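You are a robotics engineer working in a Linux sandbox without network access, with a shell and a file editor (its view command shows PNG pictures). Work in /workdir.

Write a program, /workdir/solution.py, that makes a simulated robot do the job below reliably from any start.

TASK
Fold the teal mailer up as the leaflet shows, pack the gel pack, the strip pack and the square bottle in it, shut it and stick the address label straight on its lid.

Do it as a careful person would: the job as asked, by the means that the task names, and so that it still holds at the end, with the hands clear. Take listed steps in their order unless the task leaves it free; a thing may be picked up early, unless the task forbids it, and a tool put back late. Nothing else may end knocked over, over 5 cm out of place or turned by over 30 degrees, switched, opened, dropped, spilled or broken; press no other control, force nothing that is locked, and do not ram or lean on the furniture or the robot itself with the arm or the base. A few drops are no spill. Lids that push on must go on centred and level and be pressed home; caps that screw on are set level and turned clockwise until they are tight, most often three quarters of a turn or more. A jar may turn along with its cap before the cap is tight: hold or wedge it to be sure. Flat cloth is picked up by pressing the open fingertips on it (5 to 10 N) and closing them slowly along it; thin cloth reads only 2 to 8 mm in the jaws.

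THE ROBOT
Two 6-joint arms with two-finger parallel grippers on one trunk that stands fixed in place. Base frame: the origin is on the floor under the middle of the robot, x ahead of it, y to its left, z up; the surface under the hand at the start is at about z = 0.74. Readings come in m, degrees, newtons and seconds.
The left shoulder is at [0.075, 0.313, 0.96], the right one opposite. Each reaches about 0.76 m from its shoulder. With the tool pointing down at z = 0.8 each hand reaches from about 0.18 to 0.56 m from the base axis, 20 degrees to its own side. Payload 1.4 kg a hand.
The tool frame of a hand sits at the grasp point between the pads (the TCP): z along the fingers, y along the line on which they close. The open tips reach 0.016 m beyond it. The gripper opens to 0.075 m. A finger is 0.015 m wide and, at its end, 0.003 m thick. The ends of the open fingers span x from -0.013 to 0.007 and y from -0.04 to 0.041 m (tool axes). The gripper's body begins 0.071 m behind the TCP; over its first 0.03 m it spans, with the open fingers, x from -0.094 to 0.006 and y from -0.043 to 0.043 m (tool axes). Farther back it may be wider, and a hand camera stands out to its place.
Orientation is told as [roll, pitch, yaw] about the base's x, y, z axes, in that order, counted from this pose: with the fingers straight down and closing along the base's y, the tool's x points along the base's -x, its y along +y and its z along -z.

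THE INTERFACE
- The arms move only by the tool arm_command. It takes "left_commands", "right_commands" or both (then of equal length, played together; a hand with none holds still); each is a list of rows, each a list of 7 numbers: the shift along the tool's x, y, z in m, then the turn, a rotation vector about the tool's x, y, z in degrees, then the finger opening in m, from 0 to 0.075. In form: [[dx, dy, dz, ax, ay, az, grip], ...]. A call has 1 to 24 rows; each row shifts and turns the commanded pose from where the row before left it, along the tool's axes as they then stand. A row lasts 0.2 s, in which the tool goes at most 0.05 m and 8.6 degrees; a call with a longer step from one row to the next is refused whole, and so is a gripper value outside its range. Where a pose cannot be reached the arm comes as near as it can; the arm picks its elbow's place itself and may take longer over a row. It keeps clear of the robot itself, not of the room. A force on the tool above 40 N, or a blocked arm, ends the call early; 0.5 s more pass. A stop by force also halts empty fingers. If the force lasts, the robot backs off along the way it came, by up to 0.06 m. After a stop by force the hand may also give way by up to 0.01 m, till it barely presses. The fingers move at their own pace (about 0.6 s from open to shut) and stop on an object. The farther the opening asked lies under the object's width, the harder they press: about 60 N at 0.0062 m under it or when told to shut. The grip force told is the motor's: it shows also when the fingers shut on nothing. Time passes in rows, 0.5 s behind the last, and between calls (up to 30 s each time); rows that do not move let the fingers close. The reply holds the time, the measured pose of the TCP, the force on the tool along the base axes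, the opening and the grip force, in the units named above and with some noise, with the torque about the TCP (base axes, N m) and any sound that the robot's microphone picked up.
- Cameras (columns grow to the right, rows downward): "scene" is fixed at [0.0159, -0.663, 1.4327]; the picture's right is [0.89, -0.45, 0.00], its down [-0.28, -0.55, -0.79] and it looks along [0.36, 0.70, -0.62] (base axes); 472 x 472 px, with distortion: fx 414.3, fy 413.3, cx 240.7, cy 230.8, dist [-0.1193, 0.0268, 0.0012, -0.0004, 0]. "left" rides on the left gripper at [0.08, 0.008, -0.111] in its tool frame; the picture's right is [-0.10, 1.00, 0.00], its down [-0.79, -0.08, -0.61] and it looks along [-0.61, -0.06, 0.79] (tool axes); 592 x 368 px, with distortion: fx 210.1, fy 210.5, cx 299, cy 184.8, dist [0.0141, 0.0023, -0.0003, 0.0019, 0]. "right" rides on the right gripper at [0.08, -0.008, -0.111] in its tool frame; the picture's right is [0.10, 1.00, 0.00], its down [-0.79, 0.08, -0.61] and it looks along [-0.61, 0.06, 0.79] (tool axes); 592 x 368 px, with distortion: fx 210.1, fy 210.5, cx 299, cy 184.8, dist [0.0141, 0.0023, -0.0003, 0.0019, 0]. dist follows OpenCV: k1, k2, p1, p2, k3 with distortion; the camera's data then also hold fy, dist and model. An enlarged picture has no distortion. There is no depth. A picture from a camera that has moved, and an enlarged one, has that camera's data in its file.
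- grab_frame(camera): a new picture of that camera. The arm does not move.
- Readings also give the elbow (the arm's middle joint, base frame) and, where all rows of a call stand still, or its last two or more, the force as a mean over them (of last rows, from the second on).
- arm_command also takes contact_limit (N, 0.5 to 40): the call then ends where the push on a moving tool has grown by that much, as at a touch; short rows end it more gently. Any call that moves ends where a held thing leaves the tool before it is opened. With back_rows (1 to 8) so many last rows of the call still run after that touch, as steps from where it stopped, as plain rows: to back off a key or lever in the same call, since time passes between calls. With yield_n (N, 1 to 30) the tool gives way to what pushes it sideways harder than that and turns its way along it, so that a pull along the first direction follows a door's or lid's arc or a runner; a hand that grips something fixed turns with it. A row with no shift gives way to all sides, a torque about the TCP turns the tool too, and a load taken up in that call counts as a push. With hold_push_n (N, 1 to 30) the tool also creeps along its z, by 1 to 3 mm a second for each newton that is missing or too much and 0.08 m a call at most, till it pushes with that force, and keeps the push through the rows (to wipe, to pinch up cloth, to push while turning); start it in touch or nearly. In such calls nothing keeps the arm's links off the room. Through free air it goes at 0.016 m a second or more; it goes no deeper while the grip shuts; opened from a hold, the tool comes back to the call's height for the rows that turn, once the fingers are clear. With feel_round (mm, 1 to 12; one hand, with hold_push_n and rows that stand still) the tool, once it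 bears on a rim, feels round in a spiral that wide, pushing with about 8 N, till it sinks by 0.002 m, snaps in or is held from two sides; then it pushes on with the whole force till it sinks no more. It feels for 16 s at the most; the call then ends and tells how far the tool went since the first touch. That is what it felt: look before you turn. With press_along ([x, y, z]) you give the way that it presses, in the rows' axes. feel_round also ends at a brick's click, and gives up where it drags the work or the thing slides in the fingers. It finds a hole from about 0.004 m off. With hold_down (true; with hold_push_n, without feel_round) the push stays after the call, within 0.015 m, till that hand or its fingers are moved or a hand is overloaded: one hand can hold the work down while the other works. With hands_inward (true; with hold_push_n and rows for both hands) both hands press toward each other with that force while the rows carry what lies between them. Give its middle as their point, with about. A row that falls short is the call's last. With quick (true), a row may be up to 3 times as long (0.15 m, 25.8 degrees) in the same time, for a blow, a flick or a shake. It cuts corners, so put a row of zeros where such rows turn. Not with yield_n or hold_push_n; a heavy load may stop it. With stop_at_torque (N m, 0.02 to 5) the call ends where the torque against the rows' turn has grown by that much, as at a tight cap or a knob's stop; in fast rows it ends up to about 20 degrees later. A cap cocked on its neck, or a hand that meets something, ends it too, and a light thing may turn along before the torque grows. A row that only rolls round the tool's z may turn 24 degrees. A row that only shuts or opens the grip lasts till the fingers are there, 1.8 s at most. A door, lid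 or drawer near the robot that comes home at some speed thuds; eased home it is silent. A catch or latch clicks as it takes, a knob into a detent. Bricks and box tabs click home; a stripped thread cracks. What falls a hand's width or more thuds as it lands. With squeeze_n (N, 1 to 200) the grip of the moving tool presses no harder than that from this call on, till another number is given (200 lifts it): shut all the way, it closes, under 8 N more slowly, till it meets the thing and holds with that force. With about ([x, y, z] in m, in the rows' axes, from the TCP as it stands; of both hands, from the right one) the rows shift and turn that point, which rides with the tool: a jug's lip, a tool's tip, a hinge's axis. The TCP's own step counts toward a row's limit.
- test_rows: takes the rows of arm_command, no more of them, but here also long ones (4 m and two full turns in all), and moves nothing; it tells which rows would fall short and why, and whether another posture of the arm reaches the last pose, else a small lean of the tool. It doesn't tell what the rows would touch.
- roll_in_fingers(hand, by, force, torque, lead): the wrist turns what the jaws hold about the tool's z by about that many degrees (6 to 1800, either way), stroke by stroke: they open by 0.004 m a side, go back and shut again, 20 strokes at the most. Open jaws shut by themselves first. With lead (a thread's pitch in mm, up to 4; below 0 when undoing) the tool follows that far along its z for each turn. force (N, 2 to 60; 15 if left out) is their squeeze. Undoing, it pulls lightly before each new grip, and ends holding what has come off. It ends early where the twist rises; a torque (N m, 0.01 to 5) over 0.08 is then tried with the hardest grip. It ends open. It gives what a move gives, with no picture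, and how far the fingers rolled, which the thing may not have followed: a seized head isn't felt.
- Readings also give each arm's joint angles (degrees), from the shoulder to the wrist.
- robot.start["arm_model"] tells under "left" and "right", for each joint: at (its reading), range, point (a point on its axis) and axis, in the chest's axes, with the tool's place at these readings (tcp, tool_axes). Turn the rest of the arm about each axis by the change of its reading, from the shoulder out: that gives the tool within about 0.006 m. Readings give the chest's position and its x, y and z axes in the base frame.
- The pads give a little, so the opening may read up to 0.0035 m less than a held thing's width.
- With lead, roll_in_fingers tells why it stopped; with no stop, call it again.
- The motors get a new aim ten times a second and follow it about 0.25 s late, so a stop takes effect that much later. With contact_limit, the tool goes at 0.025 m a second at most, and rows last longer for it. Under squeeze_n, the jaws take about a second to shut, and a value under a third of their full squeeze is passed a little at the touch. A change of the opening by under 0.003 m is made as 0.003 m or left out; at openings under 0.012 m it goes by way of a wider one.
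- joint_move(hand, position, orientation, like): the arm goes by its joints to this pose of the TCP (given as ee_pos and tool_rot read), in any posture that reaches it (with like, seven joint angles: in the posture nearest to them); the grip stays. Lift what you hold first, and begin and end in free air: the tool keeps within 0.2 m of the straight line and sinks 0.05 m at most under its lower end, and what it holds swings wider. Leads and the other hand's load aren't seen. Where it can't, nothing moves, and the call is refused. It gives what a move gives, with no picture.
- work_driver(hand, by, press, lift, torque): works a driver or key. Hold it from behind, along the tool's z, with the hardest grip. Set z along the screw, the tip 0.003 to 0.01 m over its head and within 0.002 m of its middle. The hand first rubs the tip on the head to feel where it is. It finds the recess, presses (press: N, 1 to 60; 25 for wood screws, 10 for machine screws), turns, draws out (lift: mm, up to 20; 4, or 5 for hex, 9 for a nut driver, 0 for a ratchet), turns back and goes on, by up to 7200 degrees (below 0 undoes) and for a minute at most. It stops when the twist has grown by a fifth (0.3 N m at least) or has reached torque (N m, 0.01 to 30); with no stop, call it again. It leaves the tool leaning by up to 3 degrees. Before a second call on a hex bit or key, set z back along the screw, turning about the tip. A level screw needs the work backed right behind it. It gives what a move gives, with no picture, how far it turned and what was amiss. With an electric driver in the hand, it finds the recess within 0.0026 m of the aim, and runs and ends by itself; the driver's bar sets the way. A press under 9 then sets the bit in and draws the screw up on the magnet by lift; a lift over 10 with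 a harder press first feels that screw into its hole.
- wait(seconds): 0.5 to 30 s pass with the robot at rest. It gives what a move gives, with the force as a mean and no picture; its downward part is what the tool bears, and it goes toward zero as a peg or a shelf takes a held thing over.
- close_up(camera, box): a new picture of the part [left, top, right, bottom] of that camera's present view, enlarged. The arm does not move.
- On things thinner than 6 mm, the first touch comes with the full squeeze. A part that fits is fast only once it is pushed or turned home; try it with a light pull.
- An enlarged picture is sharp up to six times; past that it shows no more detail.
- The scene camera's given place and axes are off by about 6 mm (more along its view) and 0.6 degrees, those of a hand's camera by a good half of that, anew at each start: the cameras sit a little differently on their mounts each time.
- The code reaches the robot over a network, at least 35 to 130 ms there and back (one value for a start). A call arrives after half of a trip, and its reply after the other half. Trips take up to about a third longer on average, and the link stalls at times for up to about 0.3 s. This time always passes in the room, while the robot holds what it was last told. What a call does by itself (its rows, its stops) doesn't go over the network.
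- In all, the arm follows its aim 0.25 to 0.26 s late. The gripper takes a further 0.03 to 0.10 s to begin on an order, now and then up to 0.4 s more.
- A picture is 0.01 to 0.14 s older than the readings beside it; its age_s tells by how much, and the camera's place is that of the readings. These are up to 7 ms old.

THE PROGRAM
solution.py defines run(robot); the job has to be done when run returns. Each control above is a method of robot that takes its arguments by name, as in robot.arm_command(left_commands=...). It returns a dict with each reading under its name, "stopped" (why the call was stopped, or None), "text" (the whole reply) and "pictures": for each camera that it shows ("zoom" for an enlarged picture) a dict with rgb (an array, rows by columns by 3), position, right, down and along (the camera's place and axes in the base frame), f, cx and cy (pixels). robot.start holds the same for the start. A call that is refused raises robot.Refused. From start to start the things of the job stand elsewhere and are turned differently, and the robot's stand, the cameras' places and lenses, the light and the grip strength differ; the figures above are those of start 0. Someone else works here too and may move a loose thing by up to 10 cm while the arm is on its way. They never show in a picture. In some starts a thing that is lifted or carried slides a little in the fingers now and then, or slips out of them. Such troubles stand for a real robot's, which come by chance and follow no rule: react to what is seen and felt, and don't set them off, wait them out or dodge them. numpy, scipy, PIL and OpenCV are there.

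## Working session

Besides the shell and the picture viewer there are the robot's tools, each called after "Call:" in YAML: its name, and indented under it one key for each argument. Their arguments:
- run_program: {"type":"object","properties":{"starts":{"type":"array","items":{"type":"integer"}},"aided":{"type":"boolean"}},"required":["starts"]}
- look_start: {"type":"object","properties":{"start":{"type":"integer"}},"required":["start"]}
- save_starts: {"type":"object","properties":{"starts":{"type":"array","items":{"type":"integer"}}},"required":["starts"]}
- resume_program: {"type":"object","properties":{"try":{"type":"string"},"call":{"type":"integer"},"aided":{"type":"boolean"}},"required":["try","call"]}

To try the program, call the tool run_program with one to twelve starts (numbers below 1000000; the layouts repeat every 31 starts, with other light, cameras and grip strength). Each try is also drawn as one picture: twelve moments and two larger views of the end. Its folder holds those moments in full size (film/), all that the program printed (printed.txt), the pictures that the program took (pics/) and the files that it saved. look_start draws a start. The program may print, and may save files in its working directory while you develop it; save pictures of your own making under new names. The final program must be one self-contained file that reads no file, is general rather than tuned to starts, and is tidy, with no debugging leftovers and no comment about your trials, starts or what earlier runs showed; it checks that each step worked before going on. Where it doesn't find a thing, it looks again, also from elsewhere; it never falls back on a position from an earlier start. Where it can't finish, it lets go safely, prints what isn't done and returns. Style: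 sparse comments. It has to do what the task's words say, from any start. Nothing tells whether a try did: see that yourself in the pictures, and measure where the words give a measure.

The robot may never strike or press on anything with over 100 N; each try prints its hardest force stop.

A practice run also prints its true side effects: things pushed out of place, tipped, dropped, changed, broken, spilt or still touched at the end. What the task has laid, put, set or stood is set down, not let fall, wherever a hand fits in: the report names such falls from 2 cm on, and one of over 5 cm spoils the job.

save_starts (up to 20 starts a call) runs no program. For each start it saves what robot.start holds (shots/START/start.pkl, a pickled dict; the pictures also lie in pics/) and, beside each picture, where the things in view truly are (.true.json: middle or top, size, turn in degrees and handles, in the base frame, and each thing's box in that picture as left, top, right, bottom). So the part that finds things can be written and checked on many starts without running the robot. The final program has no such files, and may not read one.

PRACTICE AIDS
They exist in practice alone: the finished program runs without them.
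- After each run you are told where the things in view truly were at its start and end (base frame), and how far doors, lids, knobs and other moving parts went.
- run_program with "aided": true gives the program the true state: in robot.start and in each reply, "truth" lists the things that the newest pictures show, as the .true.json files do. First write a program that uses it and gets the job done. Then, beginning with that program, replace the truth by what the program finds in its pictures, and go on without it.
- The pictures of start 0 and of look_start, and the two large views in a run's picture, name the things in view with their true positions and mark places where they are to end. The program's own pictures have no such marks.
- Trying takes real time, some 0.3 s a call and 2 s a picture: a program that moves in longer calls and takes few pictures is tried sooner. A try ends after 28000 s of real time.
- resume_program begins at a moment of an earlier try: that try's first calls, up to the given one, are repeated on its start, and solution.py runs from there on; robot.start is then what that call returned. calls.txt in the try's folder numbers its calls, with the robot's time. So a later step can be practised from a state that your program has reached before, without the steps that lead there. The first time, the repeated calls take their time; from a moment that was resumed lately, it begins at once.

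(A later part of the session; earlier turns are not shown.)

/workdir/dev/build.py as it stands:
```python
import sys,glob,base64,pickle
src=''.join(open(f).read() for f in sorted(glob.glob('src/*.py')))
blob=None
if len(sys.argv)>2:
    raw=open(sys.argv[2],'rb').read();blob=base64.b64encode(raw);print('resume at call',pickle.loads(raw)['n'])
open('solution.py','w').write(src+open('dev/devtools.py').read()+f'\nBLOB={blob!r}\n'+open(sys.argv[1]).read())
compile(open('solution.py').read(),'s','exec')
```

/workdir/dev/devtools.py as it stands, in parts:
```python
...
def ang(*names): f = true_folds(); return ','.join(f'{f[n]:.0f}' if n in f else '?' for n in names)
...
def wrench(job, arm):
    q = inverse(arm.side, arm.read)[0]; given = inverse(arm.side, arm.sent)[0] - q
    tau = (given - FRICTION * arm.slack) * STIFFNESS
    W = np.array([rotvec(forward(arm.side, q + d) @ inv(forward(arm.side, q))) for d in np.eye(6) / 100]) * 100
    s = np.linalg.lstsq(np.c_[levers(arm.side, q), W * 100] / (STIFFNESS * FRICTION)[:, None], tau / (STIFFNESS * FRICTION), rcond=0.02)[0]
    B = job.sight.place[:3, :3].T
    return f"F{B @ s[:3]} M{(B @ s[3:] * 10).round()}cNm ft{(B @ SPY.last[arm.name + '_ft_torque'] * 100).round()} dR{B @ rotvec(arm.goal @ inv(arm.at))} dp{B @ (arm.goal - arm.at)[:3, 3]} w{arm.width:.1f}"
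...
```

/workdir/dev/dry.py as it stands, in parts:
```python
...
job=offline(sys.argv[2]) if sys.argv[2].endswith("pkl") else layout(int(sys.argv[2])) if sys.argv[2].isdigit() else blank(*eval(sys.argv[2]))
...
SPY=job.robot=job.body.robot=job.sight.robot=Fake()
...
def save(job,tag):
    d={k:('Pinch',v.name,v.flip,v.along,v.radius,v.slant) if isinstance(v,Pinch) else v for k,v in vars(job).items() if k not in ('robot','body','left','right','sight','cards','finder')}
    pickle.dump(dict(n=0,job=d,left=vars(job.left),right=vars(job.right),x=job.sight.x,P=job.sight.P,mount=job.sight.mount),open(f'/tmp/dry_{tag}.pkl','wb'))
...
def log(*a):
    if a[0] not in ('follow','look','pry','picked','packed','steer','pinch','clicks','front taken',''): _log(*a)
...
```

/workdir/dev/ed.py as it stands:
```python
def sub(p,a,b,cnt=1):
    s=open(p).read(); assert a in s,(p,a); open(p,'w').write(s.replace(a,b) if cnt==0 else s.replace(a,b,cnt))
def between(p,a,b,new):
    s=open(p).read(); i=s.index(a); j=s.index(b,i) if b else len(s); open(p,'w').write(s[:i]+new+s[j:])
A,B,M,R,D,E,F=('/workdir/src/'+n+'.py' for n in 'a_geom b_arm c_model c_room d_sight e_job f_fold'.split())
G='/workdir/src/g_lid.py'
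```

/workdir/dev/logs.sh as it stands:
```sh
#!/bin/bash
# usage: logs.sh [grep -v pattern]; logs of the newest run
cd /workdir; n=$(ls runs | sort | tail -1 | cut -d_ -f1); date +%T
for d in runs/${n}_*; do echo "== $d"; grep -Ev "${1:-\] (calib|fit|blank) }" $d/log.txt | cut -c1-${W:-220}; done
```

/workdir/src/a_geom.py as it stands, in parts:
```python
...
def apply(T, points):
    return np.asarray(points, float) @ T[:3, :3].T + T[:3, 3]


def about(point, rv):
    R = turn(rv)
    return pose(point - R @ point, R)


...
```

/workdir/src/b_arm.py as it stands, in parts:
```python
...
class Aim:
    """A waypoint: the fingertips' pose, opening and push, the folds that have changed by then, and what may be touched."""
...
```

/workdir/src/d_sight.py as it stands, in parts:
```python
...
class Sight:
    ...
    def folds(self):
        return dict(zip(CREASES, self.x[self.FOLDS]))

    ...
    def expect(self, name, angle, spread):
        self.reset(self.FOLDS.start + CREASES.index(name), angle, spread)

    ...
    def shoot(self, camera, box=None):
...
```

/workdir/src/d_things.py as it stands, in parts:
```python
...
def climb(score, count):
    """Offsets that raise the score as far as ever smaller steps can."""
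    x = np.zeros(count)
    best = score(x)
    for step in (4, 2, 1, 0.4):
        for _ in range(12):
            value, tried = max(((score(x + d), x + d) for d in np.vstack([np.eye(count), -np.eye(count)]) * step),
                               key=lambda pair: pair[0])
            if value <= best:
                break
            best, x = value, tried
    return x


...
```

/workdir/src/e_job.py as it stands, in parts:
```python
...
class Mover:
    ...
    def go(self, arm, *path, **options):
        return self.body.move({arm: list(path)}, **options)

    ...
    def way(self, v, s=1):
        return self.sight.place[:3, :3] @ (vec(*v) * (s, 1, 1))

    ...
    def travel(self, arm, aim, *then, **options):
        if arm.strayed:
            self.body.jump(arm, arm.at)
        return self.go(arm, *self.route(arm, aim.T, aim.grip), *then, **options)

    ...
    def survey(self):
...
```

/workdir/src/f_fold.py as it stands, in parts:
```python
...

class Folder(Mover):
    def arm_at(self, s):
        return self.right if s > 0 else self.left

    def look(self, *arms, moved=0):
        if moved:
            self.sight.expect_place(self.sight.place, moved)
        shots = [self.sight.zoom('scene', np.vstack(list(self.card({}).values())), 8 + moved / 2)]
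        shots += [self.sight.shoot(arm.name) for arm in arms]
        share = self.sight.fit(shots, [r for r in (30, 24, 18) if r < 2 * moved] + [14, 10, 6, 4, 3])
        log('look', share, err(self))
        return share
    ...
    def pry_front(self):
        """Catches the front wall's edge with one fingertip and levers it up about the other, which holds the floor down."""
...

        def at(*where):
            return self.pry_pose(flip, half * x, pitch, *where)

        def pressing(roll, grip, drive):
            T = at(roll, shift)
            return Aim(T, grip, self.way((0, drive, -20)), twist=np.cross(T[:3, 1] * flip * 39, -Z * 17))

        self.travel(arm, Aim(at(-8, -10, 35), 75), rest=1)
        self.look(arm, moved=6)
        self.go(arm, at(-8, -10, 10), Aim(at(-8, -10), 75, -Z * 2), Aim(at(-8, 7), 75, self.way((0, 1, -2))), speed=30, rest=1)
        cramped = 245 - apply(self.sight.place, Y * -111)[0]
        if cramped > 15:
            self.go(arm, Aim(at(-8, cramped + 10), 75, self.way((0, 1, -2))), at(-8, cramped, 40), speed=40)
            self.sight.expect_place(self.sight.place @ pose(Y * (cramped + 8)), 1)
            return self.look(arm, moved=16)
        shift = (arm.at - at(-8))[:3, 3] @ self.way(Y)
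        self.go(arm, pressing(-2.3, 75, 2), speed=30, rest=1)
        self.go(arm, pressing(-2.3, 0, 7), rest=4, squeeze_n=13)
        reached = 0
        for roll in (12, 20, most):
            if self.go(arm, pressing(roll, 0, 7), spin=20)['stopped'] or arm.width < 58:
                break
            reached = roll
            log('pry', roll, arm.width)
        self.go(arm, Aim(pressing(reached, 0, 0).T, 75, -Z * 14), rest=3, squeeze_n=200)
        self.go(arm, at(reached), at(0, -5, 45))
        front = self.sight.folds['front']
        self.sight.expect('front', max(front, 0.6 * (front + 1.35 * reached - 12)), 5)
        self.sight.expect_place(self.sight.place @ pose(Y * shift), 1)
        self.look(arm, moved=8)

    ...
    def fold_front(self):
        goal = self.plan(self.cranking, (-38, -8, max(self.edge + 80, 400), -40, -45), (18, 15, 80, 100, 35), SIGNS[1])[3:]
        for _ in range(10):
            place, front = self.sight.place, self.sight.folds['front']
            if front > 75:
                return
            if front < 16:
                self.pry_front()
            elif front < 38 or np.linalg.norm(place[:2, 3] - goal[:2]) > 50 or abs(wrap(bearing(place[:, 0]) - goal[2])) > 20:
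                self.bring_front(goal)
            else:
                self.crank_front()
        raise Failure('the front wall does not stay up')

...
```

Call:
run_program:
  starts: [0,2,3,7,11,14]
  aided: true

```text
start 0: the program ran to its end; ended at 309 s after 183 calls; force stops 0; side effects: none; picture: runs/076_start0/film.png
truly, at the start (base frame, m): teal mailer middle [0.364, 0.006, 0.741], turned -101.0 degrees; gel pack middle [0.546, 0.207, 0.748], turned 161.0 degrees; teal mailer inside top [0.367, 0.005, 0.743], turned -101.0 degrees; strip pack middle [0.404, 0.346, 0.748], turned -76.0 degrees; square bottle middle [0.312, 0.286, 0.755], turned 113.0 degrees; address label middle [0.407, -0.37, 0.815], turned -76.0 degrees; teal mailer right outer wall middle [0.339, -0.119, 0.741], turned to -0.0 degrees (shut 90.0, open 0.0); teal mailer right front ear middle [0.261, -0.095, 0.741], turned to -0.0 degrees (shut 90.0, open 0.0); teal mailer right wall top middle [0.333, -0.151, 0.741], turned to 0.0 degrees (shut 90.0, open 0.0); teal mailer front wall middle [0.282, 0.022, 0.741], turned to 0.0 degrees (shut 90.0, open 0.0); teal mailer right inner wall middle [0.327, -0.182, 0.741], turned to 0.0 degrees (shut 90.0, open 0.0); teal mailer right back ear middle [0.421, -0.126, 0.741], turned to 0.0 degrees (shut 90.0, open 0.0); teal mailer back wall middle [0.445, -0.01, 0.741], turned to -0.0 degrees (shut 90.0, open 0.0); teal mailer right lid wing middle [0.505, -0.132, 0.741], turned to 0.0 degrees (shut 90.0, open 0.0); teal mailer lid middle [0.525, -0.025, 0.741], turned to -0.0 degrees (shut 90.0, open 0.0); teal mailer left front ear middle [0.306, 0.138, 0.741], turned to -0.0 degrees (shut 90.0, open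 0.0)
truly, at the end (base frame, m): teal mailer middle [0.4, -0.04, 0.742], turned -45.0 degrees; gel pack middle [0.512, 0.405, 0.748], turned 149.0 degrees; teal mailer inside top [0.403, -0.037, 0.743], turned -45.0 degrees; strip pack middle [0.427, 0.506, 0.748], turned -91.0 degrees; square bottle middle [0.321, 0.508, 0.755], turned 119.0 degrees; address label middle [0.407, -0.37, 0.815], turned -76.0 degrees; label feeder middle [0.443, -0.361, 0.777], turned -76.0 degrees; teal mailer right front ear middle [0.434, -0.17, 0.768], turned to -29.3 degrees (shut 90.0, open 0.0); teal mailer left inner wall middle [0.264, 0.094, 0.742], turned to -0.0 degrees (shut 90.0, open 0.0); teal mailer front wall middle [0.36, -0.081, 0.77], turned to 83.5 degrees (shut 90.0, open 0.0); teal mailer left lid wing middle [0.439, 0.153, 0.742], turned to 0.5 degrees (shut 90.0, open 0.0); teal mailer left back ear middle [0.373, 0.101, 0.742], turned to 0.6 degrees (shut 90.0, open 0.0); teal mailer left wall top middle [0.286, 0.072, 0.742], turned to 0.0 degrees (shut 90.0, open 0.0); teal mailer left outer wall middle [0.309, 0.049, 0.742], turned to 0.0 degrees (shut 90.0, open 0.0); teal mailer right outer wall middle [0.491, -0.13, 0.742], turned to 0.0 degrees (shut 90.0, open 0.0); teal mailer left front ear middle [0.269, -0.008, 0.768], turned to -29.3 degrees (shut 90.0, open 0.0)
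truly, parts that move: teal mailer right outer wall turns from 90 (shut) to 0 (open) degrees: -0 at the start, -0 to 0.3 on the way, 0 at the end; teal mailer right front ear turns from 90 (shut) to 0 (open) degrees: -0 at the start, -53.4 to -0 on the way, -29.3 at the end; teal mailer right wall top turns from 90 (shut) to 0 (open) degrees: 0 at the start, 0 to 0 on the way, 0 at the end; teal mailer front wall turns from 90 (shut) to 0 (open) degrees: 0 at the start, 0 to 154.8 on the way, 83.5 at the end; teal mailer right inner wall turns from 90 (shut) to 0 (open) degrees: 0 at the start, 0 to 0 on the way, -0 at the end; teal mailer right back ear turns from 90 (shut) to 0 (open) degrees: 0 at the start, 0 to 0.2 on the way, 0.2 at the end; teal mailer back wall turns from 90 (shut) to 0 (open) degrees: -0 at the start, -0 to 0.4 on the way, -0 at the end; teal mailer right lid wing turns from 90 (shut) to 0 (open) degrees: 0 at the start, 0 to 0 on the way, 0 at the end
EXC

start 2: the program ran to its end; ended at 288 s after 183 calls; force stops 0; side effects: none; picture: runs/076_start2/film.png
truly, at the start (base frame, m): teal mailer middle [0.463, 0.005, 0.741], turned -92.0 degrees; gel pack middle [0.575, 0.401, 0.748], turned 18.0 degrees; teal mailer inside top [0.467, 0.005, 0.743], turned -92.0 degrees; strip pack middle [0.446, 0.375, 0.748], turned 92.0 degrees; square bottle middle [0.378, 0.274, 0.755], turned 161.0 degrees; address label middle [0.491, -0.381, 0.815], turned -102.0 degrees; teal mailer left front ear middle [0.385, 0.126, 0.741], turned to -0.0 degrees (shut 90.0, open 0.0); teal mailer left inner wall middle [0.469, 0.196, 0.741], turned to 0.0 degrees (shut 90.0, open 0.0); teal mailer left wall top middle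 [0.468, 0.164, 0.741], turned to 0.0 degrees (shut 90.0, open 0.0); teal mailer left outer wall middle [0.467, 0.132, 0.741], turned to -0.0 degrees (shut 90.0, open 0.0); teal mailer right front ear middle [0.378, -0.112, 0.741], turned to -0.0 degrees (shut 90.0, open 0.0); teal mailer front wall middle [0.381, 0.007, 0.741], turned to 0.0 degrees (shut 90.0, open 0.0); teal mailer left back ear middle [0.548, 0.121, 0.741], turned to 0.0 degrees (shut 90.0, open 0.0); teal mailer right outer wall middle [0.46, -0.123, 0.741], turned to -0.0 degrees (shut 90.0, open 0.0); teal mailer right wall top middle [0.459, -0.155, 0.741], turned to 0.0 degrees (shut 90.0, open 0.0); teal mailer right inner wall middle [0.458, -0.187, 0.741], turned to 0.0 degrees (shut 90.0, open 0.0)
truly, at the end (base frame, m): teal mailer middle [0.492, 0.005, 0.742], turned -93.0 degrees; gel pack middle [0.533, 0.397, 0.748], turned 31.0 degrees; teal mailer inside top [0.496, 0.004, 0.743], turned -93.0 degrees; strip pack middle [0.489, 0.516, 0.748], turned 92.0 degrees; square bottle middle [0.366, 0.516, 0.755], turned 151.0 degrees; address label middle [0.491, -0.381, 0.815], turned -102.0 degrees; teal mailer front wall middle [0.411, 0.008, 0.749], turned to 15.2 degrees (shut 90.0, open 0.0); teal mailer left front ear middle [0.417, 0.127, 0.749], turned to 0.0 degrees (shut 90.0, open 0.0); teal mailer left outer wall middle [0.498, 0.132, 0.742], turned to 0.0 degrees (shut 90.0, open 0.0); teal mailer left wall top middle [0.5, 0.164, 0.742], turned to -0.0 degrees (shut 90.0, open 0.0); teal mailer left inner wall middle [0.502, 0.196, 0.742], turned to -0.0 degrees (shut 90.0, open 0.0); teal mailer right front ear middle [0.406, -0.11, 0.749], turned to 0.0 degrees (shut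 90.0, open 0.0); teal mailer left back ear middle [0.58, 0.119, 0.742], turned to 0.0 degrees (shut 90.0, open 0.0); teal mailer back wall middle [0.575, 0.0, 0.742], turned to -0.0 degrees (shut 90.0, open 0.0); teal mailer right outer wall middle [0.486, -0.123, 0.742], turned to 0.1 degrees (shut 90.0, open 0.0); teal mailer right wall top middle [0.484, -0.155, 0.742], turned to 0.0 degrees (shut 90.0, open 0.0)
truly, parts that move: teal mailer left front ear turns from 90 (shut) to 0 (open) degrees: -0 at the start, -0 to -0 on the way, 0 at the end; teal mailer left inner wall turns from 90 (shut) to 0 (open) degrees: 0 at the start, 0 to 0 on the way, -0 at the end; teal mailer left wall top turns from 90 (shut) to 0 (open) degrees: 0 at the start, 0 to 0 on the way, -0 at the end; teal mailer left outer wall turns from 90 (shut) to 0 (open) degrees: -0 at the start, -0 to 0.1 on the way, 0 at the end; teal mailer right front ear turns from 90 (shut) to 0 (open) degrees: -0 at the start, -0 to -0 on the way, 0 at the end; teal mailer front wall turns from 90 (shut) to 0 (open) degrees: 0 at the start, 0 to 39.4 on the way, 15.2 at the end; teal mailer left back ear turns from 90 (shut) to 0 (open) degrees: 0 at the start, 0 to 0 on the way, 0 at the end; teal mailer right outer wall turns from 90 (shut) to 0 (open) degrees: -0 at the start, -0 to 0.2 on the way, 0.1 at the end
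EXC

start 3: the program ran to its end; ended at 261 s after 179 calls; force stops 0; side effects: none; picture: runs/076_start3/film.png
truly, at the start (base frame, m): teal mailer middle [0.478, -0.064, 0.742], turned 23.0 degrees; gel pack middle [0.409, 0.28, 0.748], turned -32.0 degrees; teal mailer inside top [0.476, -0.061, 0.743], turned 23.0 degrees; strip pack middle [0.644, 0.337, 0.748], turned -155.0 degrees; square bottle middle [0.593, 0.223, 0.755], turned -140.0 degrees; address label middle [0.584, -0.293, 0.815], turned -78.0 degrees; teal mailer tuck flap middle [0.384, 0.159, 0.741], turned to 0.0 degrees (shut 90.0, open 0.0); teal mailer left lid wing middle [0.314, 0.046, 0.742], turned to -0.0 degrees (shut 90.0, open 0.0); teal mailer lid middle [0.414, 0.087, 0.742], turned to 0.0 degrees (shut 90.0, open 0.0); teal mailer left back ear middle [0.337, -0.035, 0.742], turned to -0.0 degrees (shut 90.0, open 0.0); teal mailer left front ear middle [0.4, -0.186, 0.742], turned to -0.0 degrees (shut 90.0, open 0.0); teal mailer right lid wing middle [0.514, 0.13, 0.742], turned to -0.0 degrees (shut 90.0, open 0.0); teal mailer back wall middle [0.446, 0.012, 0.742], turned to -0.0 degrees (shut 90.0, open 0.0); teal mailer left inner wall middle [0.301, -0.139, 0.742], turned to -0.0 degrees (shut 90.0, open 0.0); teal mailer left wall top middle [0.331, -0.126, 0.742], turned to -0.0 degrees (shut 90.0, open 0.0); teal mailer left outer wall middle [0.36, -0.114, 0.742], turned to -0.0 degrees (shut 90.0, open 0.0)
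truly, at the end (base frame, m): teal mailer middle [0.439, 0.094, 0.742], turned 21.0 degrees; gel pack middle [0.41, 0.507, 0.748], turned -30.0 degrees; teal mailer inside top [0.437, 0.097, 0.743], turned 21.0 degrees; strip pack middle [0.375, 0.386, 0.748], turned -150.0 degrees; square bottle middle [0.526, 0.415, 0.755], turned -150.0 degrees; address label middle [0.584, -0.293, 0.815], turned -78.0 degrees; teal mailer front wall middle [0.467, 0.017, 0.748], turned to 12.4 degrees (shut 90.0, open 0.0); teal mailer left front ear middle [0.356, -0.024, 0.747], turned to 0.0 degrees (shut 90.0, open 0.0); teal mailer left outer wall middle [0.319, 0.049, 0.742], turned to 0.2 degrees (shut 90.0, open 0.0); teal mailer left wall top middle [0.289, 0.037, 0.742], turned to -0.2 degrees (shut 90.0, open 0.0); teal mailer left inner wall middle [0.259, 0.026, 0.742], turned to -0.1 degrees (shut 90.0, open 0.0); teal mailer right front ear middle [0.578, 0.059, 0.747], turned to 0.0 degrees (shut 90.0, open 0.0); teal mailer back wall middle [0.409, 0.171, 0.742], turned to -0.2 degrees (shut 90.0, open 0.0); teal mailer left back ear middle [0.299, 0.128, 0.742], turned to 0.1 degrees (shut 90.0, open 0.0); teal mailer right outer wall middle [0.558, 0.138, 0.742], turned to 0.2 degrees (shut 90.0, open 0.0); teal mailer tuck flap middle [0.353, 0.32, 0.742], turned to 0.0 degrees (shut 90.0, open 0.0)
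truly, parts that move: teal mailer tuck flap turns from 90 (shut) to 0 (open) degrees: 0 at the start, 0 to 0 on the way, 0 at the end; teal mailer left lid wing turns from 90 (shut) to 0 (open) degrees: -0 at the start, -0 to -0 on the way, -0 at the end; teal mailer lid turns from 90 (shut) to 0 (open) degrees: 0 at the start, 0 to 0 on the way, 0 at the end; teal mailer left back ear turns from 90 (shut) to 0 (open) degrees: -0 at the start, -0 to 0.1 on the way, 0.1 at the end; teal mailer left front ear turns from 90 (shut) to 0 (open) degrees: -0 at the start, -0 to -0 on the way, 0 at the end; teal mailer right lid wing turns from 90 (shut) to 0 (open) degrees: -0 at the start, -0 to -0 on the way, -0 at the end; teal mailer back wall turns from 90 (shut) to 0 (open) degrees: -0 at the start, -0.7 to -0 on the way, -0.2 at the end; teal mailer left inner wall turns from 90 (shut) to 0 (open) degrees: -0 at the start, -0.1 to -0 on the way, -0.1 at the end
EXC

start 7: the program ran to its end; ended at 250 s after 170 calls; force stops 0; side effects: none; picture: runs/076_start7/film.png
truly, at the start (base frame, m): teal mailer middle [0.366, -0.105, 0.742], turned -28.0 degrees; gel pack middle [0.497, 0.347, 0.748], turned 65.0 degrees; teal mailer inside top [0.368, -0.102, 0.743], turned -28.0 degrees; strip pack middle [0.275, 0.154, 0.748], turned 10.0 degrees; square bottle middle [0.325, 0.263, 0.755], turned 125.0 degrees; address label middle [0.476, -0.406, 0.815], turned -72.0 degrees; teal mailer front wall middle [0.328, -0.178, 0.742], turned to -0.0 degrees (shut 90.0, open 0.0); teal mailer left outer wall middle [0.254, -0.046, 0.742], turned to -0.1 degrees (shut 90.0, open 0.0); teal mailer left front ear middle [0.223, -0.122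, 0.742], turned to -0.0 degrees (shut 90.0, open 0.0); teal mailer back wall middle [0.405, -0.032, 0.742], turned to -0.1 degrees (shut 90.0, open 0.0); teal mailer left wall top middle [0.225, -0.03, 0.742], turned to -0.0 degrees (shut 90.0, open 0.0); teal mailer left back ear middle [0.3, 0.022, 0.742], turned to -0.0 degrees (shut 90.0, open 0.0); teal mailer left inner wall middle [0.197, -0.016, 0.741], turned to -0.0 degrees (shut 90.0, open 0.0); teal mailer right outer wall middle [0.479, -0.165, 0.742], turned to -0.0 degrees (shut 90.0, open 0.0); teal mailer right front ear middle [0.433, -0.233, 0.742], turned to -0.0 degrees (shut 90.0, open 0.0); teal mailer lid middle [0.444, 0.04, 0.742], turned to -0.0 degrees (shut 90.0, open 0.0)
truly, at the end (base frame, m): teal mailer middle [0.452, 0.011, 0.742], turned -23.0 degrees; gel pack middle [0.468, 0.412, 0.748], turned 76.0 degrees; teal mailer inside top [0.453, 0.015, 0.743], turned -23.0 degrees; strip pack middle [0.335, 0.385, 0.748], turned -1.0 degrees; square bottle middle [0.337, 0.502, 0.755], turned 119.0 degrees; address label middle [0.476, -0.406, 0.815], turned -72.0 degrees; teal mailer front wall middle [0.419, -0.065, 0.742], turned to 0.4 degrees (shut 90.0, open 0.0); teal mailer left front ear middle [0.31, -0.017, 0.742], turned to 0.0 degrees (shut 90.0, open 0.0); teal mailer left outer wall middle [0.334, 0.061, 0.742], turned to 0.0 degrees (shut 90.0, open 0.0); teal mailer left wall top middle [0.305, 0.074, 0.742], turned to -0.0 degrees (shut 90.0, open 0.0); teal mailer left inner wall middle [0.275, 0.087, 0.742], turned to -0.0 degrees (shut 90.0, open 0.0); teal mailer right front ear middle [0.528, -0.111, 0.742], turned to 0.0 degrees (shut 90.0, open 0.0); teal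 mailer back wall middle [0.484, 0.088, 0.742], turned to 0.0 degrees (shut 90.0, open 0.0); teal mailer left back ear middle [0.375, 0.133, 0.742], turned to 0.0 degrees (shut 90.0, open 0.0); teal mailer right outer wall middle [0.569, -0.039, 0.742], turned to 0.2 degrees (shut 90.0, open 0.0); teal mailer right wall top middle [0.598, -0.052, 0.742], turned to 0.0 degrees (shut 90.0, open 0.0)
truly, parts that move: teal mailer front wall turns from 90 (shut) to 0 (open) degrees: -0 at the start, -0 to 14.1 on the way, 0.4 at the end; teal mailer left outer wall turns from 90 (shut) to 0 (open) degrees: -0.1 at the start, -0.1 to 0.2 on the way, 0 at the end; teal mailer left front ear turns from 90 (shut) to 0 (open) degrees: -0 at the start, -0 to -0 on the way, 0 at the end; teal mailer back wall turns from 90 (shut) to 0 (open) degrees: -0.1 at the start, -0.1 to 0 on the way, 0 at the end; teal mailer left wall top turns from 90 (shut) to 0 (open) degrees: -0 at the start, -0 to -0 on the way, -0 at the end; teal mailer left back ear turns from 90 (shut) to 0 (open) degrees: -0 at the start, -0 to 0.1 on the way, 0 at the end; teal mailer left inner wall turns from 90 (shut) to 0 (open) degrees: -0 at the start, -0 to -0 on the way, -0 at the end; teal mailer right outer wall turns from 90 (shut) to 0 (open) degrees: -0 at the start, -0 to 0.2 on the way, 0.2 at the end
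EXC

start 11: the program ran to its end; ended at 281 s after 181 calls; force stops 0; side effects: none; picture: runs/076_start11/film.png
truly, at the start (base frame, m): teal mailer middle [0.402, 0.042, 0.741], turned -83.0 degrees; gel pack middle [0.583, 0.184, 0.751], turned 113.0 degrees; teal mailer inside top [0.406, 0.043, 0.743], turned -83.0 degrees; strip pack middle [0.535, 0.328, 0.748], turned -71.0 degrees; square bottle middle [0.415, 0.261, 0.758], turned 93.0 degrees; address label middle [0.413, -0.413, 0.815], turned -115.0 degrees; teal mailer right front ear middle [0.336, -0.086, 0.741], turned to -0.0 degrees (shut 90.0, open 0.0); teal mailer front wall middle [0.32, 0.032, 0.741], turned to -0.0 degrees (shut 90.0, open 0.0); teal mailer right outer wall middle [0.418, -0.084, 0.741], turned to -0.0 degrees (shut 90.0, open 0.0); teal mailer right wall top middle [0.423, -0.116, 0.741], turned to 0.0 degrees (shut 90.0, open 0.0); teal mailer right inner wall middle [0.427, -0.148, 0.741], turned to 0.0 degrees (shut 90.0, open 0.0); teal mailer left front ear middle [0.306, 0.149, 0.741], turned to -0.0 degrees (shut 90.0, open 0.0); teal mailer right back ear middle [0.498, -0.065, 0.741], turned to 0.0 degrees (shut 90.0, open 0.0); teal mailer back wall middle [0.485, 0.053, 0.741], turned to -0.0 degrees (shut 90.0, open 0.0); teal mailer left outer wall middle [0.386, 0.169, 0.741], turned to -0.0 degrees (shut 90.0, open 0.0); manifold lid middle [0.393, 0.724, 0.765], turned -90.0 degrees
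truly, at the end (base frame, m): teal mailer middle [0.517, 0.029, 0.742], turned -79.0 degrees; gel pack middle [0.387, 0.387, 0.748], turned 154.0 degrees; teal mailer inside top [0.521, 0.029, 0.743], turned -79.0 degrees; strip pack middle [0.509, 0.44, 0.748], turned -60.0 degrees; square bottle middle [0.404, 0.507, 0.755], turned 90.0 degrees; address label middle [0.413, -0.413, 0.815], turned -115.0 degrees; teal mailer front wall middle [0.436, 0.013, 0.742], turned to -0.0 degrees (shut 90.0, open 0.0); teal mailer left front ear middle [0.414, 0.129, 0.742], turned to 0.1 degrees (shut 90.0, open 0.0); teal mailer left outer wall middle [0.493, 0.154, 0.742], turned to 0.0 degrees (shut 90.0, open 0.0); teal mailer left wall top middle [0.487, 0.185, 0.742], turned to -0.0 degrees (shut 90.0, open 0.0); teal mailer right front ear middle [0.459, -0.103, 0.742], turned to 0.1 degrees (shut 90.0, open 0.0); teal mailer left inner wall middle [0.481, 0.217, 0.742], turned to 0.0 degrees (shut 90.0, open 0.0); teal mailer back wall middle [0.599, 0.044, 0.742], turned to 0.0 degrees (shut 90.0, open 0.0); teal mailer left back ear middle [0.575, 0.161, 0.742], turned to 0.0 degrees (shut 90.0, open 0.0); teal mailer right outer wall middle [0.541, -0.097, 0.742], turned to 0.0 degrees (shut 90.0, open 0.0); teal mailer right wall top middle [0.547, -0.128, 0.742], turned to 0.0 degrees (shut 90.0, open 0.0)
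truly, parts that move: teal mailer right front ear turns from 90 (shut) to 0 (open) degrees: -0 at the start, -0 to 0.1 on the way, 0.1 at the end; teal mailer front wall turns from 90 (shut) to 0 (open) degrees: -0 at the start, -0.1 to 6.4 on the way, -0 at the end; teal mailer right outer wall turns from 90 (shut) to 0 (open) degrees: -0 at the start, -0 to 0.2 on the way, 0 at the end; teal mailer right wall top turns from 90 (shut) to 0 (open) degrees: 0 at the start, 0 to 0 on the way, 0 at the end; teal mailer right inner wall turns from 90 (shut) to 0 (open) degrees: 0 at the start, 0 to 0 on the way, -0 at the end; teal mailer left front ear turns from 90 (shut) to 0 (open) degrees: -0 at the start, -0 to 0.1 on the way, 0.1 at the end; teal mailer right back ear turns from 90 (shut) to 0 (open) degrees: 0 at the start, 0 to 0 on the way, 0 at the end; teal mailer back wall turns from 90 (shut) to 0 (open) degrees: -0 at the start, -0 to -0 on the way, 0 at the end
EXC

start 14: the program ran to its end; ended at 268 s after 175 calls; force stops 0; side effects: none; picture: runs/076_start14/film.png
truly, at the start (base frame, m): teal mailer middle [0.434, -0.061, 0.741], turned -91.0 degrees; gel pack middle [0.461, 0.218, 0.748], turned -11.0 degrees; teal mailer inside top [0.438, -0.061, 0.743], turned -91.0 degrees; strip pack middle [0.7, 0.185, 0.748], turned -162.0 degrees; square bottle middle [0.574, 0.184, 0.755], turned 133.0 degrees; address label middle [0.658, -0.382, 0.815], turned -76.0 degrees; teal mailer right front ear middle [0.35, -0.178, 0.741], turned to -0.0 degrees (shut 90.0, open 0.0); teal mailer front wall middle [0.351, -0.059, 0.741], turned to -0.0 degrees (shut 90.0, open 0.0); teal mailer left front ear middle [0.354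, 0.06, 0.741], turned to -0.0 degrees (shut 90.0, open 0.0); teal mailer right outer wall middle [0.431, -0.188, 0.741], turned to -0.0 degrees (shut 90.0, open 0.0); teal mailer right wall top middle [0.431, -0.22, 0.741], turned to 0.0 degrees (shut 90.0, open 0.0); teal mailer left inner wall middle [0.437, 0.131, 0.741], turned to 0.0 degrees (shut 90.0, open 0.0); teal mailer left wall top middle [0.437, 0.099, 0.741], turned to 0.0 degrees (shut 90.0, open 0.0); teal mailer right inner wall middle [0.43, -0.252, 0.741], turned to 0.0 degrees (shut 90.0, open 0.0); teal mailer left outer wall middle [0.436, 0.067, 0.741], turned to -0.0 degrees (shut 90.0, open 0.0); teal mailer right back ear middle [0.513, -0.181, 0.741], turned to 0.0 degrees (shut 90.0, open 0.0)
truly, at the end (base frame, m): teal mailer middle [0.506, -0.05, 0.742], turned -90.0 degrees; gel pack middle [0.464, 0.481, 0.748], turned 1.0 degrees; teal mailer inside top [0.51, -0.05, 0.743], turned -90.0 degrees; strip pack middle [0.409, 0.391, 0.748], turned -180.0 degrees; square bottle middle [0.525, 0.394, 0.755], turned -180.0 degrees; address label middle [0.658, -0.382, 0.815], turned -76.0 degrees; teal mailer front wall middle [0.424, -0.049, 0.742], turned to 0.0 degrees (shut 90.0, open 0.0); teal mailer right front ear middle [0.424, -0.168, 0.742], turned to 0.0 degrees (shut 90.0, open 0.0); teal mailer right outer wall middle [0.505, -0.177, 0.742], turned to 0.0 degrees (shut 90.0, open 0.0); teal mailer right wall top middle [0.505, -0.209, 0.742], turned to -0.0 degrees (shut 90.0, open 0.0); teal mailer right inner wall middle [0.505, -0.241, 0.742], turned to -0.0 degrees (shut 90.0, open 0.0); teal mailer left front ear middle [0.426, 0.07, 0.742], turned to 0.0 degrees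 (shut 90.0, open 0.0); teal mailer back wall middle [0.59, -0.05, 0.742], turned to -0.0 degrees (shut 90.0, open 0.0); teal mailer right back ear middle [0.587, -0.169, 0.742], turned to 0.0 degrees (shut 90.0, open 0.0); teal mailer left outer wall middle [0.507, 0.078, 0.742], turned to 0.1 degrees (shut 90.0, open 0.0); teal mailer left wall top middle [0.508, 0.11, 0.742], turned to 0.0 degrees (shut 90.0, open 0.0)
truly, parts that move: teal mailer right front ear turns from 90 (shut) to 0 (open) degrees: -0 at the start, -0 to -0 on the way, 0 at the end; teal mailer front wall turns from 90 (shut) to 0 (open) degrees: -0 at the start, -0 to 14.6 on the way, 0 at the end; teal mailer left front ear turns from 90 (shut) to 0 (open) degrees: -0 at the start, -0 to -0 on the way, 0 at the end; teal mailer right outer wall turns from 90 (shut) to 0 (open) degrees: -0 at the start, -0 to 0.1 on the way, 0 at the end; teal mailer right wall top turns from 90 (shut) to 0 (open) degrees: 0 at the start, 0 to 0 on the way, -0 at the end; teal mailer left inner wall turns from 90 (shut) to 0 (open) degrees: 0 at the start, 0 to 0 on the way, 0 at the end; teal mailer left wall top turns from 90 (shut) to 0 (open) degrees: 0 at the start, 0 to 0 on the way, 0 at the end; teal mailer right inner wall turns from 90 (shut) to 0 (open) degrees: 0 at the start, 0 to 0 on the way, -0 at the end
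EXC
```

```bash
cd /workdir && W=130 dev/logs.sh '\] (calib|fit|blank|plan moving|plan prying|picked|SAVED|real) |File|\^\^|~~|^    |Traceback|^$' | awk '/^==/{n=0} {n++; if(n<48)print}' | sed 's/ \+/ /g' | head -230
```

```text
02:17:36
== runs/076_start0
[30] edge 268.0 782.0 err [-5.4 9.4 0. ] 0.5 
[30] find gel pack 0.97 at [556.2 218.3 0. ] off [10.2 11.3] 0.4
[30] find strip pack 0.85 at [410.2 353. 0. ] off [6.2 7. ] -0.0
[30] find square bottle 0.97 at [319.9 295.6 0. ] off [7.9 9.6] 8.6
[30] find address label 0.99 at [ 422.2 -367. 75. ] off [15.2 3. ] 1.0
[32] find square bottle 0.99 at [320. 289.6 0. ] off [8. 3.6] -1.4
[43] find strip pack 0.62 at [409.2 352.5 0. ] off [5.2 6.5] 2.0
[53] find gel pack 0.99 at [556.1 212.8 0. ] off [10.1 5.8] 0.2
[62] plan cranking [ 1. -38. -8. 400. -40. -45.] [15. 15. 27. 50. 50. 33.] 0.0 
[65] look 0.83 err [-3.8 9.3 0. ] 0.4 
[73] look 0.86 err [-3.9 9.5 0. ] 0.2 
[76] look 0.84 err [-3.8 9.5 0. ] 0.3 
[84] look 0.84 err [-3.3 9.1 0. ] 0.0 
[87] look 0.86 err [-3.4 9.2 0. ] 0.0 
[91] pry 12 60.2
[96] look 0.87 err [-3.3 7.9 0. ] 0.7 
[99] look 0.85 err [-3.3 7.9 0. ] 0.7 
[107] look 0.85 err [-4.5 7.4 0. ] 0.7 
[110] look 0.81 err [-4.5 7.4 0. ] 0.8 
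[114] pry 12 66.6
[115] pry 20 66.0
[120] look 0.83 err [-3.8 7.4 0. ] 0.6 front=10(-0)
[123] look 0.8 err [-3.9 7.5 0. ] 0.6 front=10(-0)
[127] pry 12 67.3
[128] pry 20 59.2
[133] look 0.8 err [-4.8 7.4 0. ] 0.0 front=12(-0)
[136] look 0.78 err [-4.8 7.4 0. ] 0.0 front=12(-0)
[140] pry 12 61.9
[145] look 0.8 err [-5.1 7.2 0. ] -0.1 front=14(-0)
[148] look 0.78 err [-5.2 7.3 0. ] -0.0 front=14(-0)
[152] pry 12 63.2
[153] pry 20 59.8
[158] look 0.79 err [-4.9 7.3 0. ] 0.8 front=17(-0)
[158] plan bringing [ 1. -1. 1. 42. 0. 400. -40. -45.] [21. 28. 88. 50. 50. 50.] 0.0 
[161] front taken 52.23 39.7 2.7
[169] look 0.67 err [ 3.8 8.9 -0. ] 0.9 front=41(+1)
[169] plan cranking [ 1. -40. -14. 405. -33. -44.] [19. 14. 21. 50. 50. 20.] 0.0 
[172] front taken 65 30.3 2.0
[175] over [0.404, -0.035, 0.742] -45.0 t0 front=148 feL=-21 beL=1 feR=-21 | l at [-43.3 -26.5 10.4] goal [-40.4 -26.3 13.8] F [
[183] look 0.66 err [ 3.7 8.5 -0. ] 0.7 feR=-29(+29) front=84(-0) feL=-29(+29)
<run_path>.Failure: the front wall does not stay up
== runs/076_start11
[30] edge 318.0 1006.0 err [ 2.6 15.6 -0. ] 0.1 
[30] find gel pack 0.97 at [601.9 185. 0. ] off [18.9 1. ] 3.0
[30] find strip pack 0.69 at [550.8 328.8 0. ] off [15.8 0.8] 1.0
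[30] find square bottle 0.94 at [429.9 262.7 0. ] off [14.9 1.7] 3.0
[30] find address label 0.71 at [ 424.3 -417.6 75. ] off [11.3 -4.6] -1.0
[33] find square bottle 0.96 at [430. 264. 0.] off [15. 3.] -3.0
[44] find strip pack 0.93 at [553.7 326.9 0. ] off [18.7 -1.1] 0.0
[54] find gel pack 1.0 at [605.2 175.6 0. ] off [22.2 -8.4] -1.0
[60] find gel pack 0.99 at [585.3 201.2 0. ] off [21.3 -3.8] -0.4
[62] find gel pack 0.99 at [582.7 200.8 0. ] off [18.7 -4.2] -0.4
[71] plan cranking [ 1. -38. -8. 416. -42. -45.] [ 6. 15. 40. 50. 50. 33.] 0.0 
[74] look 0.9 err [ 1.8 13.7 -0. ] 0.2 
[82] look 0.91 err [ 1.9 13.8 -0. ] -0.0 
[85] look 0.89 err [ 1.9 13.8 -0. ] -0.0 
[93] look 0.9 err [ 1.7 13.3 -0. ] -0.5 
[96] look 0.89 err [ 1.8 13.3 -0. ] -0.5 
[104] look 0.9 err [ 2. 12.5 -0. ] -0.1 
[107] look 0.89 err [ 2.2 12.7 -0. ] -0.1 
[115] look 0.91 err [ 2. 12.2 -0. ] -0.2 
[118] look 0.88 err [ 2. 12.3 -0. ] -0.2 
[126] look 0.91 err [ 2.5 12.3 -0. ] 0.2 
[129] look 0.9 err [ 2.4 12.3 -0. ] 0.2 
[137] look 0.84 err [ 2.8 11.8 -0. ] -0.5 
[140] look 0.89 err [ 2.8 11.9 -0. ] -0.5 
[148] look 0.06 err [ -2. -24.5 -0. ] 0.5 
[151] look 0.05 err [ -2. -24.5 -0. ] 0.5 
[159] look 0.09 err [ -3.5 -32.9 -0. ] -0.5 
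[162] look 0.09 err [ -3.5 -32.9 -0. ] -0.5 
[170] look 0.1 err [ -3.2 -35.2 -0. ] -0.5 
[173] look 0.1 err [ -3.2 -35.2 -0. ] -0.5 
[181] look 0.09 err [ -3.3 -45.3 -0. ] -0.5 
<run_path>.Failure: the front wall does not stay up
== runs/076_start14
[32] edge 346.0 654.0 err [ 4.4 -8.8 0. ] -0.7 
[32] find gel pack 0.99 at [458.6 220.9 0. ] off [-2.4 2.9] -1.0
[32] find strip pack 0.56 at [693.5 185.8 0. ] off [-6.5 0.8] 2.0
[32] find square bottle 0.95 at [569.6 185.7 0. ] off [-4.4 1.7] 7.0
[32] find address label 0.99 at [ 641.5 -391.3 75. ] off [-16.5 -9.3] -1.0
[34] find gel pack 1.0 at [457.3 215.4 0. ] off [-3.7 -2.6] -0.6
[44] find square bottle 0.98 at [566.9 177.5 0. ] off [-7.1 -6.5] -4.4
[54] find strip pack 0.82 at [692.3 177.8 0. ] off [-7.7 -7.2] -0.6
[64] plan cranking [ 1. -39. -10. 443. -33. -43.] [ 6. 15. 63. 50. 50. 45.] 0.01 
[67] look 0.81 err [ 4.6 -9.7 0. ] -0.6 
[75] look 0.8 err [ 5.5 -9.9 0. ] -0.3 
[78] look 0.81 err [ 5.4 -9.9 0. ] -0.2 
[86] look 0.82 err [ 6.3 -10.4 0. ] -1.0 
[89] look 0.83 err [ 6.3 -10.3 0. ] -1.0 
[97] look 0.82 err [ 6.5 -11.2 0. ] -0.1 
[100] look 0.81 err [ 6.5 -11.1 0. ] -0.1 
[108] look 0.84 err [ 5.8 -10.9 0. ] -0.3 
[112] look 0.82 err [ 6.2 -10.9 0. ] -0.3 
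[120] look 0.82 err [ 6.6 -11.5 0. ] -0.3 
[123] look 0.81 err [ 6.7 -11.4 0. ] -0.3 
[131] look 0.82 err [ 6.7 -11.2 0. ] -0.3 
[134] look 0.82 err [ 6.7 -11.2 0. ] -0.3 
[142] look 0.83 err [ 6.2 -11.6 0. ] -0.3 
[145] look 0.82 err [ 6.1 -11.6 0. ] -0.3 
[153] look 0.83 err [ 6.3 -12. 0. ] -0.2 
[156] look 0.81 err [ 6.2 -12. 0. ] -0.2 
[164] look 0.82 err [ 6.7 -12.5 0. ] 0.0 
[167] look 0.81 err [ 6.6 -12.6 0. ] -0.0 
[175] look 0.81 err [ 6. -11.8 0. ] -0.9 
<run_path>.Failure: the front wall does not stay up
== runs/076_start2
[30] edge 298.0 606.0 err [ 6.3 -6.1 0. ] -0.5 
[30] find gel pack 0.97 at [576.3 396. 0. ] off [ 1.3 -5. ] -1.0
[30] find strip pack 0.88 at [445. 372. 0.] off [-1. -3.] -1.0
[30] find square bottle 0.98 at [377.5 271.3 0. ] off [-0.5 -2.7] -2.0
[30] find address label 0.94 at [ 480.4 -390.2 75. ] off [-10.6 -9.2] -0.6
[32] find square bottle 0.99 at [377.2 270.7 0. ] off [-0.8 -3.3] 0.4
[37] find square bottle 0.99 at [377.8 272.6 0. ] off [-1.2 -1.4] 0.0
[48] find strip pack 0.49 at [446. 372.4 0. ] off [ 0. -2.6] -3.0
[58] find gel pack 1.0 at [576.8 395.5 0. ] off [ 1.8 -5.5] -2.0
[67] plan cranking [ 1. -38. -8. 400. -40. -45.] [17. 15. 27. 50. 50. 33.] 0.0 
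[71] look 0.81 err [ 5. -6.8 -0. ] -0.6 
[79] look 0.75 err [ 4.9 -7.3 -0. ] -0.9 
[82] look 0.81 err [ 5.1 -7.3 -0. ] -0.9 
[86] pry 12 58.1
[91] look 0.74 err [ 4.7 -8. -0. ] -1.3 
[94] look 0.8 err [ 4.8 -7.9 -0. ] -1.3 
[102] look 0.73 err [ 5.2 -8.3 -0. ] -0.5 
[105] look 0.79 err [ 5.3 -8.3 -0. ] -0.5 
[113] look 0.71 err [ 5.4 -8.8 -0. ] -0.5 
[116] look 0.8 err [ 5.4 -8.6 -0. ] -0.5 
[120] pry 12 63.2
[121] pry 20 62.6
[126] look 0.7 err [ 5.3 -8.7 -0. ] -0.9 front=6(-0)
[129] look 0.79 err [ 5.3 -8.7 -0. ] -0.9 front=6(-0)
[137] look 0.71 err [ 5.7 -8.4 -0. ] -0.7 front=7(-0)
[140] look 0.79 err [ 5.7 -8.4 -0. ] -0.7 front=7(-0)
[148] look 0.69 err [ 6.5 -8.3 -0. ] -0.7 front=8(-0)
[151] look 0.79 err [ 6.4 -8.3 -0. ] -0.7 front=8(-0)
[159] look 0.71 err [ 6.5 -8.3 -0. ] -0.6 front=7(-0)
[162] look 0.79 err [ 6.5 -8.2 -0. ] -0.6 front=7(-0)
[170] look 0.69 err [ 5.8 -9.6 -0. ] -1.5 front=8(-0)
[173] look 0.77 err [ 6. -9.5 -0. ] -1.5 front=8(-0)
[177] pry 12 60.5
[178] pry 20 59.8
[183] look 0.68 err [ 6.6 -8.8 0. ] -0.9 front=15(+0)
<run_path>.Failure: the front wall does not stay up
== runs/076_start3
[30] edge 306.0 610.0 err [ 3.9 3.2 -0. ] 0.3 
[30] find gel pack 1.0 at [409.7 286.2 0. ] off [0.7 6.2] 1.0
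[30] find strip pack 0.75 at [643.5 343.5 0. ] off [-0.5 6.5] -1.6
[30] find square bottle 0.91 at [596.3 222.7 0. ] off [ 3.3 -0.3] -4.0
[30] find address label 0.94 at [ 588.6 -289.5 75. ] off [4.6 3.5] 0.4
[32] find gel pack 1.0 at [410.1 284.2 0. ] off [1.1 4.2] -0.0
[42] find square bottle 0.98 at [594.9 229.6 0. ] off [1.9 6.6] 0.0
[52] find strip pack 0.93 at [644.6 343.5 0. ] off [0.6 6.5] 0.0
[61] plan cranking [ 1. -38. -8. 404. -31. -44.] [19. 15. 30. 50. 50. 39.] 0.0 
[64] look 0.5 err [ 3.5 1.7 -0. ] 0.3 
[72] look 0.56 err [ 3.8 1.5 -0. ] 0.8 
[75] look 0.49 err [ 3.8 1.5 -0. ] 0.8 
[83] look 0.53 err [ 3.3 1.5 -0. ] 0.6 
[86] look 0.52 err [ 3.2 1.5 -0. ] 0.5 
[94] look 0.53 err [ 3.2 0.6 -0. ] 0.2 
[97] look 0.54 err [ 3.2 0.6 -0. ] 0.1 
[105] look 0.53 err [ 2.5 0.7 -0. ] 0.7 
[108] look 0.55 err [ 2.6 0.7 -0. ] 0.7 
[112] pry 12 58.6
[117] look 0.54 err [ 2.5 0.5 -0. ] 0.4 
[120] look 0.55 err [ 2.5 0.5 -0. ] 0.4 
[124] pry 12 68.9
[129] look 0.51 err [ 3.4 1. -0. ] 0.3 front=6(-1)
[132] look 0.54 err [ 3.5 0.9 -0. ] 0.3 front=6(-1)
[136] pry 12 71.0
[137] pry 20 69.4
[142] look 0.52 err [ 2.6 0.5 -0. ] 0.5 front=14(-0)
[145] look 0.53 err [ 2.7 0.5 -0. ] 0.5 front=14(-0)
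[149] pry 12 68.9
[154] look 0.54 err [ 3.1 -0.5 -0. ] 0.6 front=11(-1)
[157] look 0.53 err [ 3.1 -0.4 -0. ] 0.6 front=11(-1)
[161] pry 12 72.2
[162] pry 20 62.2
[167] look 0.49 err [ 2.6 -1. -0. ] -0.2 front=15(-0)
[170] look 0.53 err [ 2.5 -1. -0. ] -0.2 front=15(-0)
[174] pry 12 65.8
[179] look 0.52 err [ 1.6 -1.1 -0. ] -0.2 front=12(-0)
<run_path>.Failure: the front wall does not stay up
== runs/076_start7
[30] edge 198.0 502.0 err [-8.3 4.9 -0. ] 0.8 
[30] find gel pack 0.98 at [482.8 359.6 0. ] off [-14.2 12.6] 0.6
[30] find strip pack 0.86 at [263. 166.2 0. ] off [-12. 12.2] 1.6
[30] find square bottle 0.95 at [312.5 273.5 0. ] off [-12.5 10.5] 3.4
[30] find address label 0.99 at [ 474.9 -397.7 75. ] off [-1.1 8.3] 2.0
[32] find square bottle 0.95 at [311. 269.7 0. ] off [-14. 6.7] 1.4
[42] find strip pack 0.96 at [264.1 162.7 0. ] off [-10.9 8.7] 1.0
[52] find gel pack 1.0 at [481.7 361.1 0. ] off [-15.3 14.1] 0.0
[58] find gel pack 0.69 at [453. 426.3 0. ] off [-15. 14.3] 0.0
[59] plan cranking [ 1. -38. -8. 400. -40. -45.] [19. 15. 27. 50. 50. 33.] 0.0 
[62] look 0.7 err [-6.9 4.2 -0. ] 1.0 
[70] look 0.73 err [-7.6 3.6 -0. ] 1.2 
[73] look 0.7 err [-7.6 3.6 -0. ] 1.2 
[81] look 0.73 err [-8. 3. -0.] 1.0 
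[84] look 0.69 err [-8. 3.1 -0. ] 1.0 
[92] look 0.67 err [-7.8 2.8 -0. ] 1.0 
[95] look 0.64 err [-7.8 2.8 -0. ] 1.0 
[103] look 0.65 err [-8.3 2.7 -0. ] 0.8 
[106] look 0.69 err [-8.4 3.1 -0. ] 0.8 
[114] look 0.71 err [-9.1 2.7 -0. ] 1.0 
[117] look 0.7 err [-9. 2.9 -0. ] 1.0 
[125] look 0.71 err [-8.6 1.9 -0. ] 1.0 
[128] look 0.7 err [-8.7 1.9 -0. ] 1.0 
[136] look 0.71 err [-9.2 2.2 -0. ] 0.6 
[139] look 0.69 err [-9.2 2.3 -0. ] 0.6 
[147] look 0.71 err [-9.9 2.2 -0. ] 0.9 
[151] look 0.8 err [-9.9 2.1 -0. ] 0.9 
[159] look 0.8 err [-9.7 1.2 -0. ] 0.7 
[162] look 0.8 err [-9.6 1.3 -0. ] 0.7 
[170] look 0.81 err [-10.1 1.1 -0. ] 0.7 
<run_path>.Failure: the front wall does not stay up
```

```bash
cd /workdir && cat > /tmp/p.py <<'E'
exec(open('/workdir/dev/ed.py').read())
between(F,"        def pressing(roll, grip, drive):","        self.travel(arm, Aim(at(-8, -10, 35)",'''        N, S, D, share = self.PRY

        def pressing(roll, grip, drive, share=share):
            T = about(apply(level, Y * flip * 37.5), self.way(-X) * (roll + 2.3)) @ level
            return Aim(T, grip, self.way((0, drive, -N)), twist=np.cross(T[:3, 1] * flip * 39, -Z * N * share))

''')
between(F,"        self.go(arm, pressing(-2.3, 75, 2)","        front = self.sight.folds['front']\n        self.sight.expect('front', max",'''        self.go(arm, Aim(at(-2.3, shift), 75, self.way((0, 1.5, -16))), speed=30, rest=2)
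        level = arm.at
        log('level', self.PRY, shift, wrench(self, arm))
        self.go(arm, pressing(-2.3, 75, D), rest=1)
        log('loaded', wrench(self, arm))
        self.go(arm, pressing(-2.3, 0, D), rest=3, squeeze_n=S)
        log('squeezed', wrench(self, arm), SPY.last[arm.name + '_gripper_force'])
        reached = 0
        for roll in (3, 8, 14, 20, most):
            if self.go(arm, pressing(roll, 0, D, 1), spin=20)['stopped'] or arm.width < 52:
                break
            reached = roll
            self.sight.shoot(arm.name)
            log('pry', roll, arm.width, ang('front'))
        self.go(arm, Aim(pressing(reached, 0, 0).T, 75, -Z * 14), rest=3, squeeze_n=200)
        self.go(arm, pressing(reached, 0, 0).T, at(0, -5, 45))
''')
sub(F,"class Folder(Mover):\n","class Folder(Mover):\n    PRY = 25, 11, 6, 0.9\n\n")
sub(F,"for _ in range(10):\n            place, front","for _ in range(12):\n            place, front")
E
python3 /tmp/p.py
cat > exp/e50.py <<'E'
def experiment(job):
    job.survey()
    save(job, 'cal')
    sets = [(25, 11, 6, 0.9), (25, 9, 6, 0.9), (25, 11, 3, 0.9), (25, 11, 6, 0.75), (25, 13, 6, 0.9)]
    for k in range(5):
        job.PRY = sets[0] if job.sight.folds['front'] > 4 else sets[k]
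        job.pry_front()
        if job.sight.folds['front'] > 17: break
E
python3 dev/dry.py exp/e50.py 14 2>&1 | tail -3; python3 dev/build.py exp/e50.py
```

```text
loaded 
squeezed  0.1
robot time 39 cpu 0.4
```

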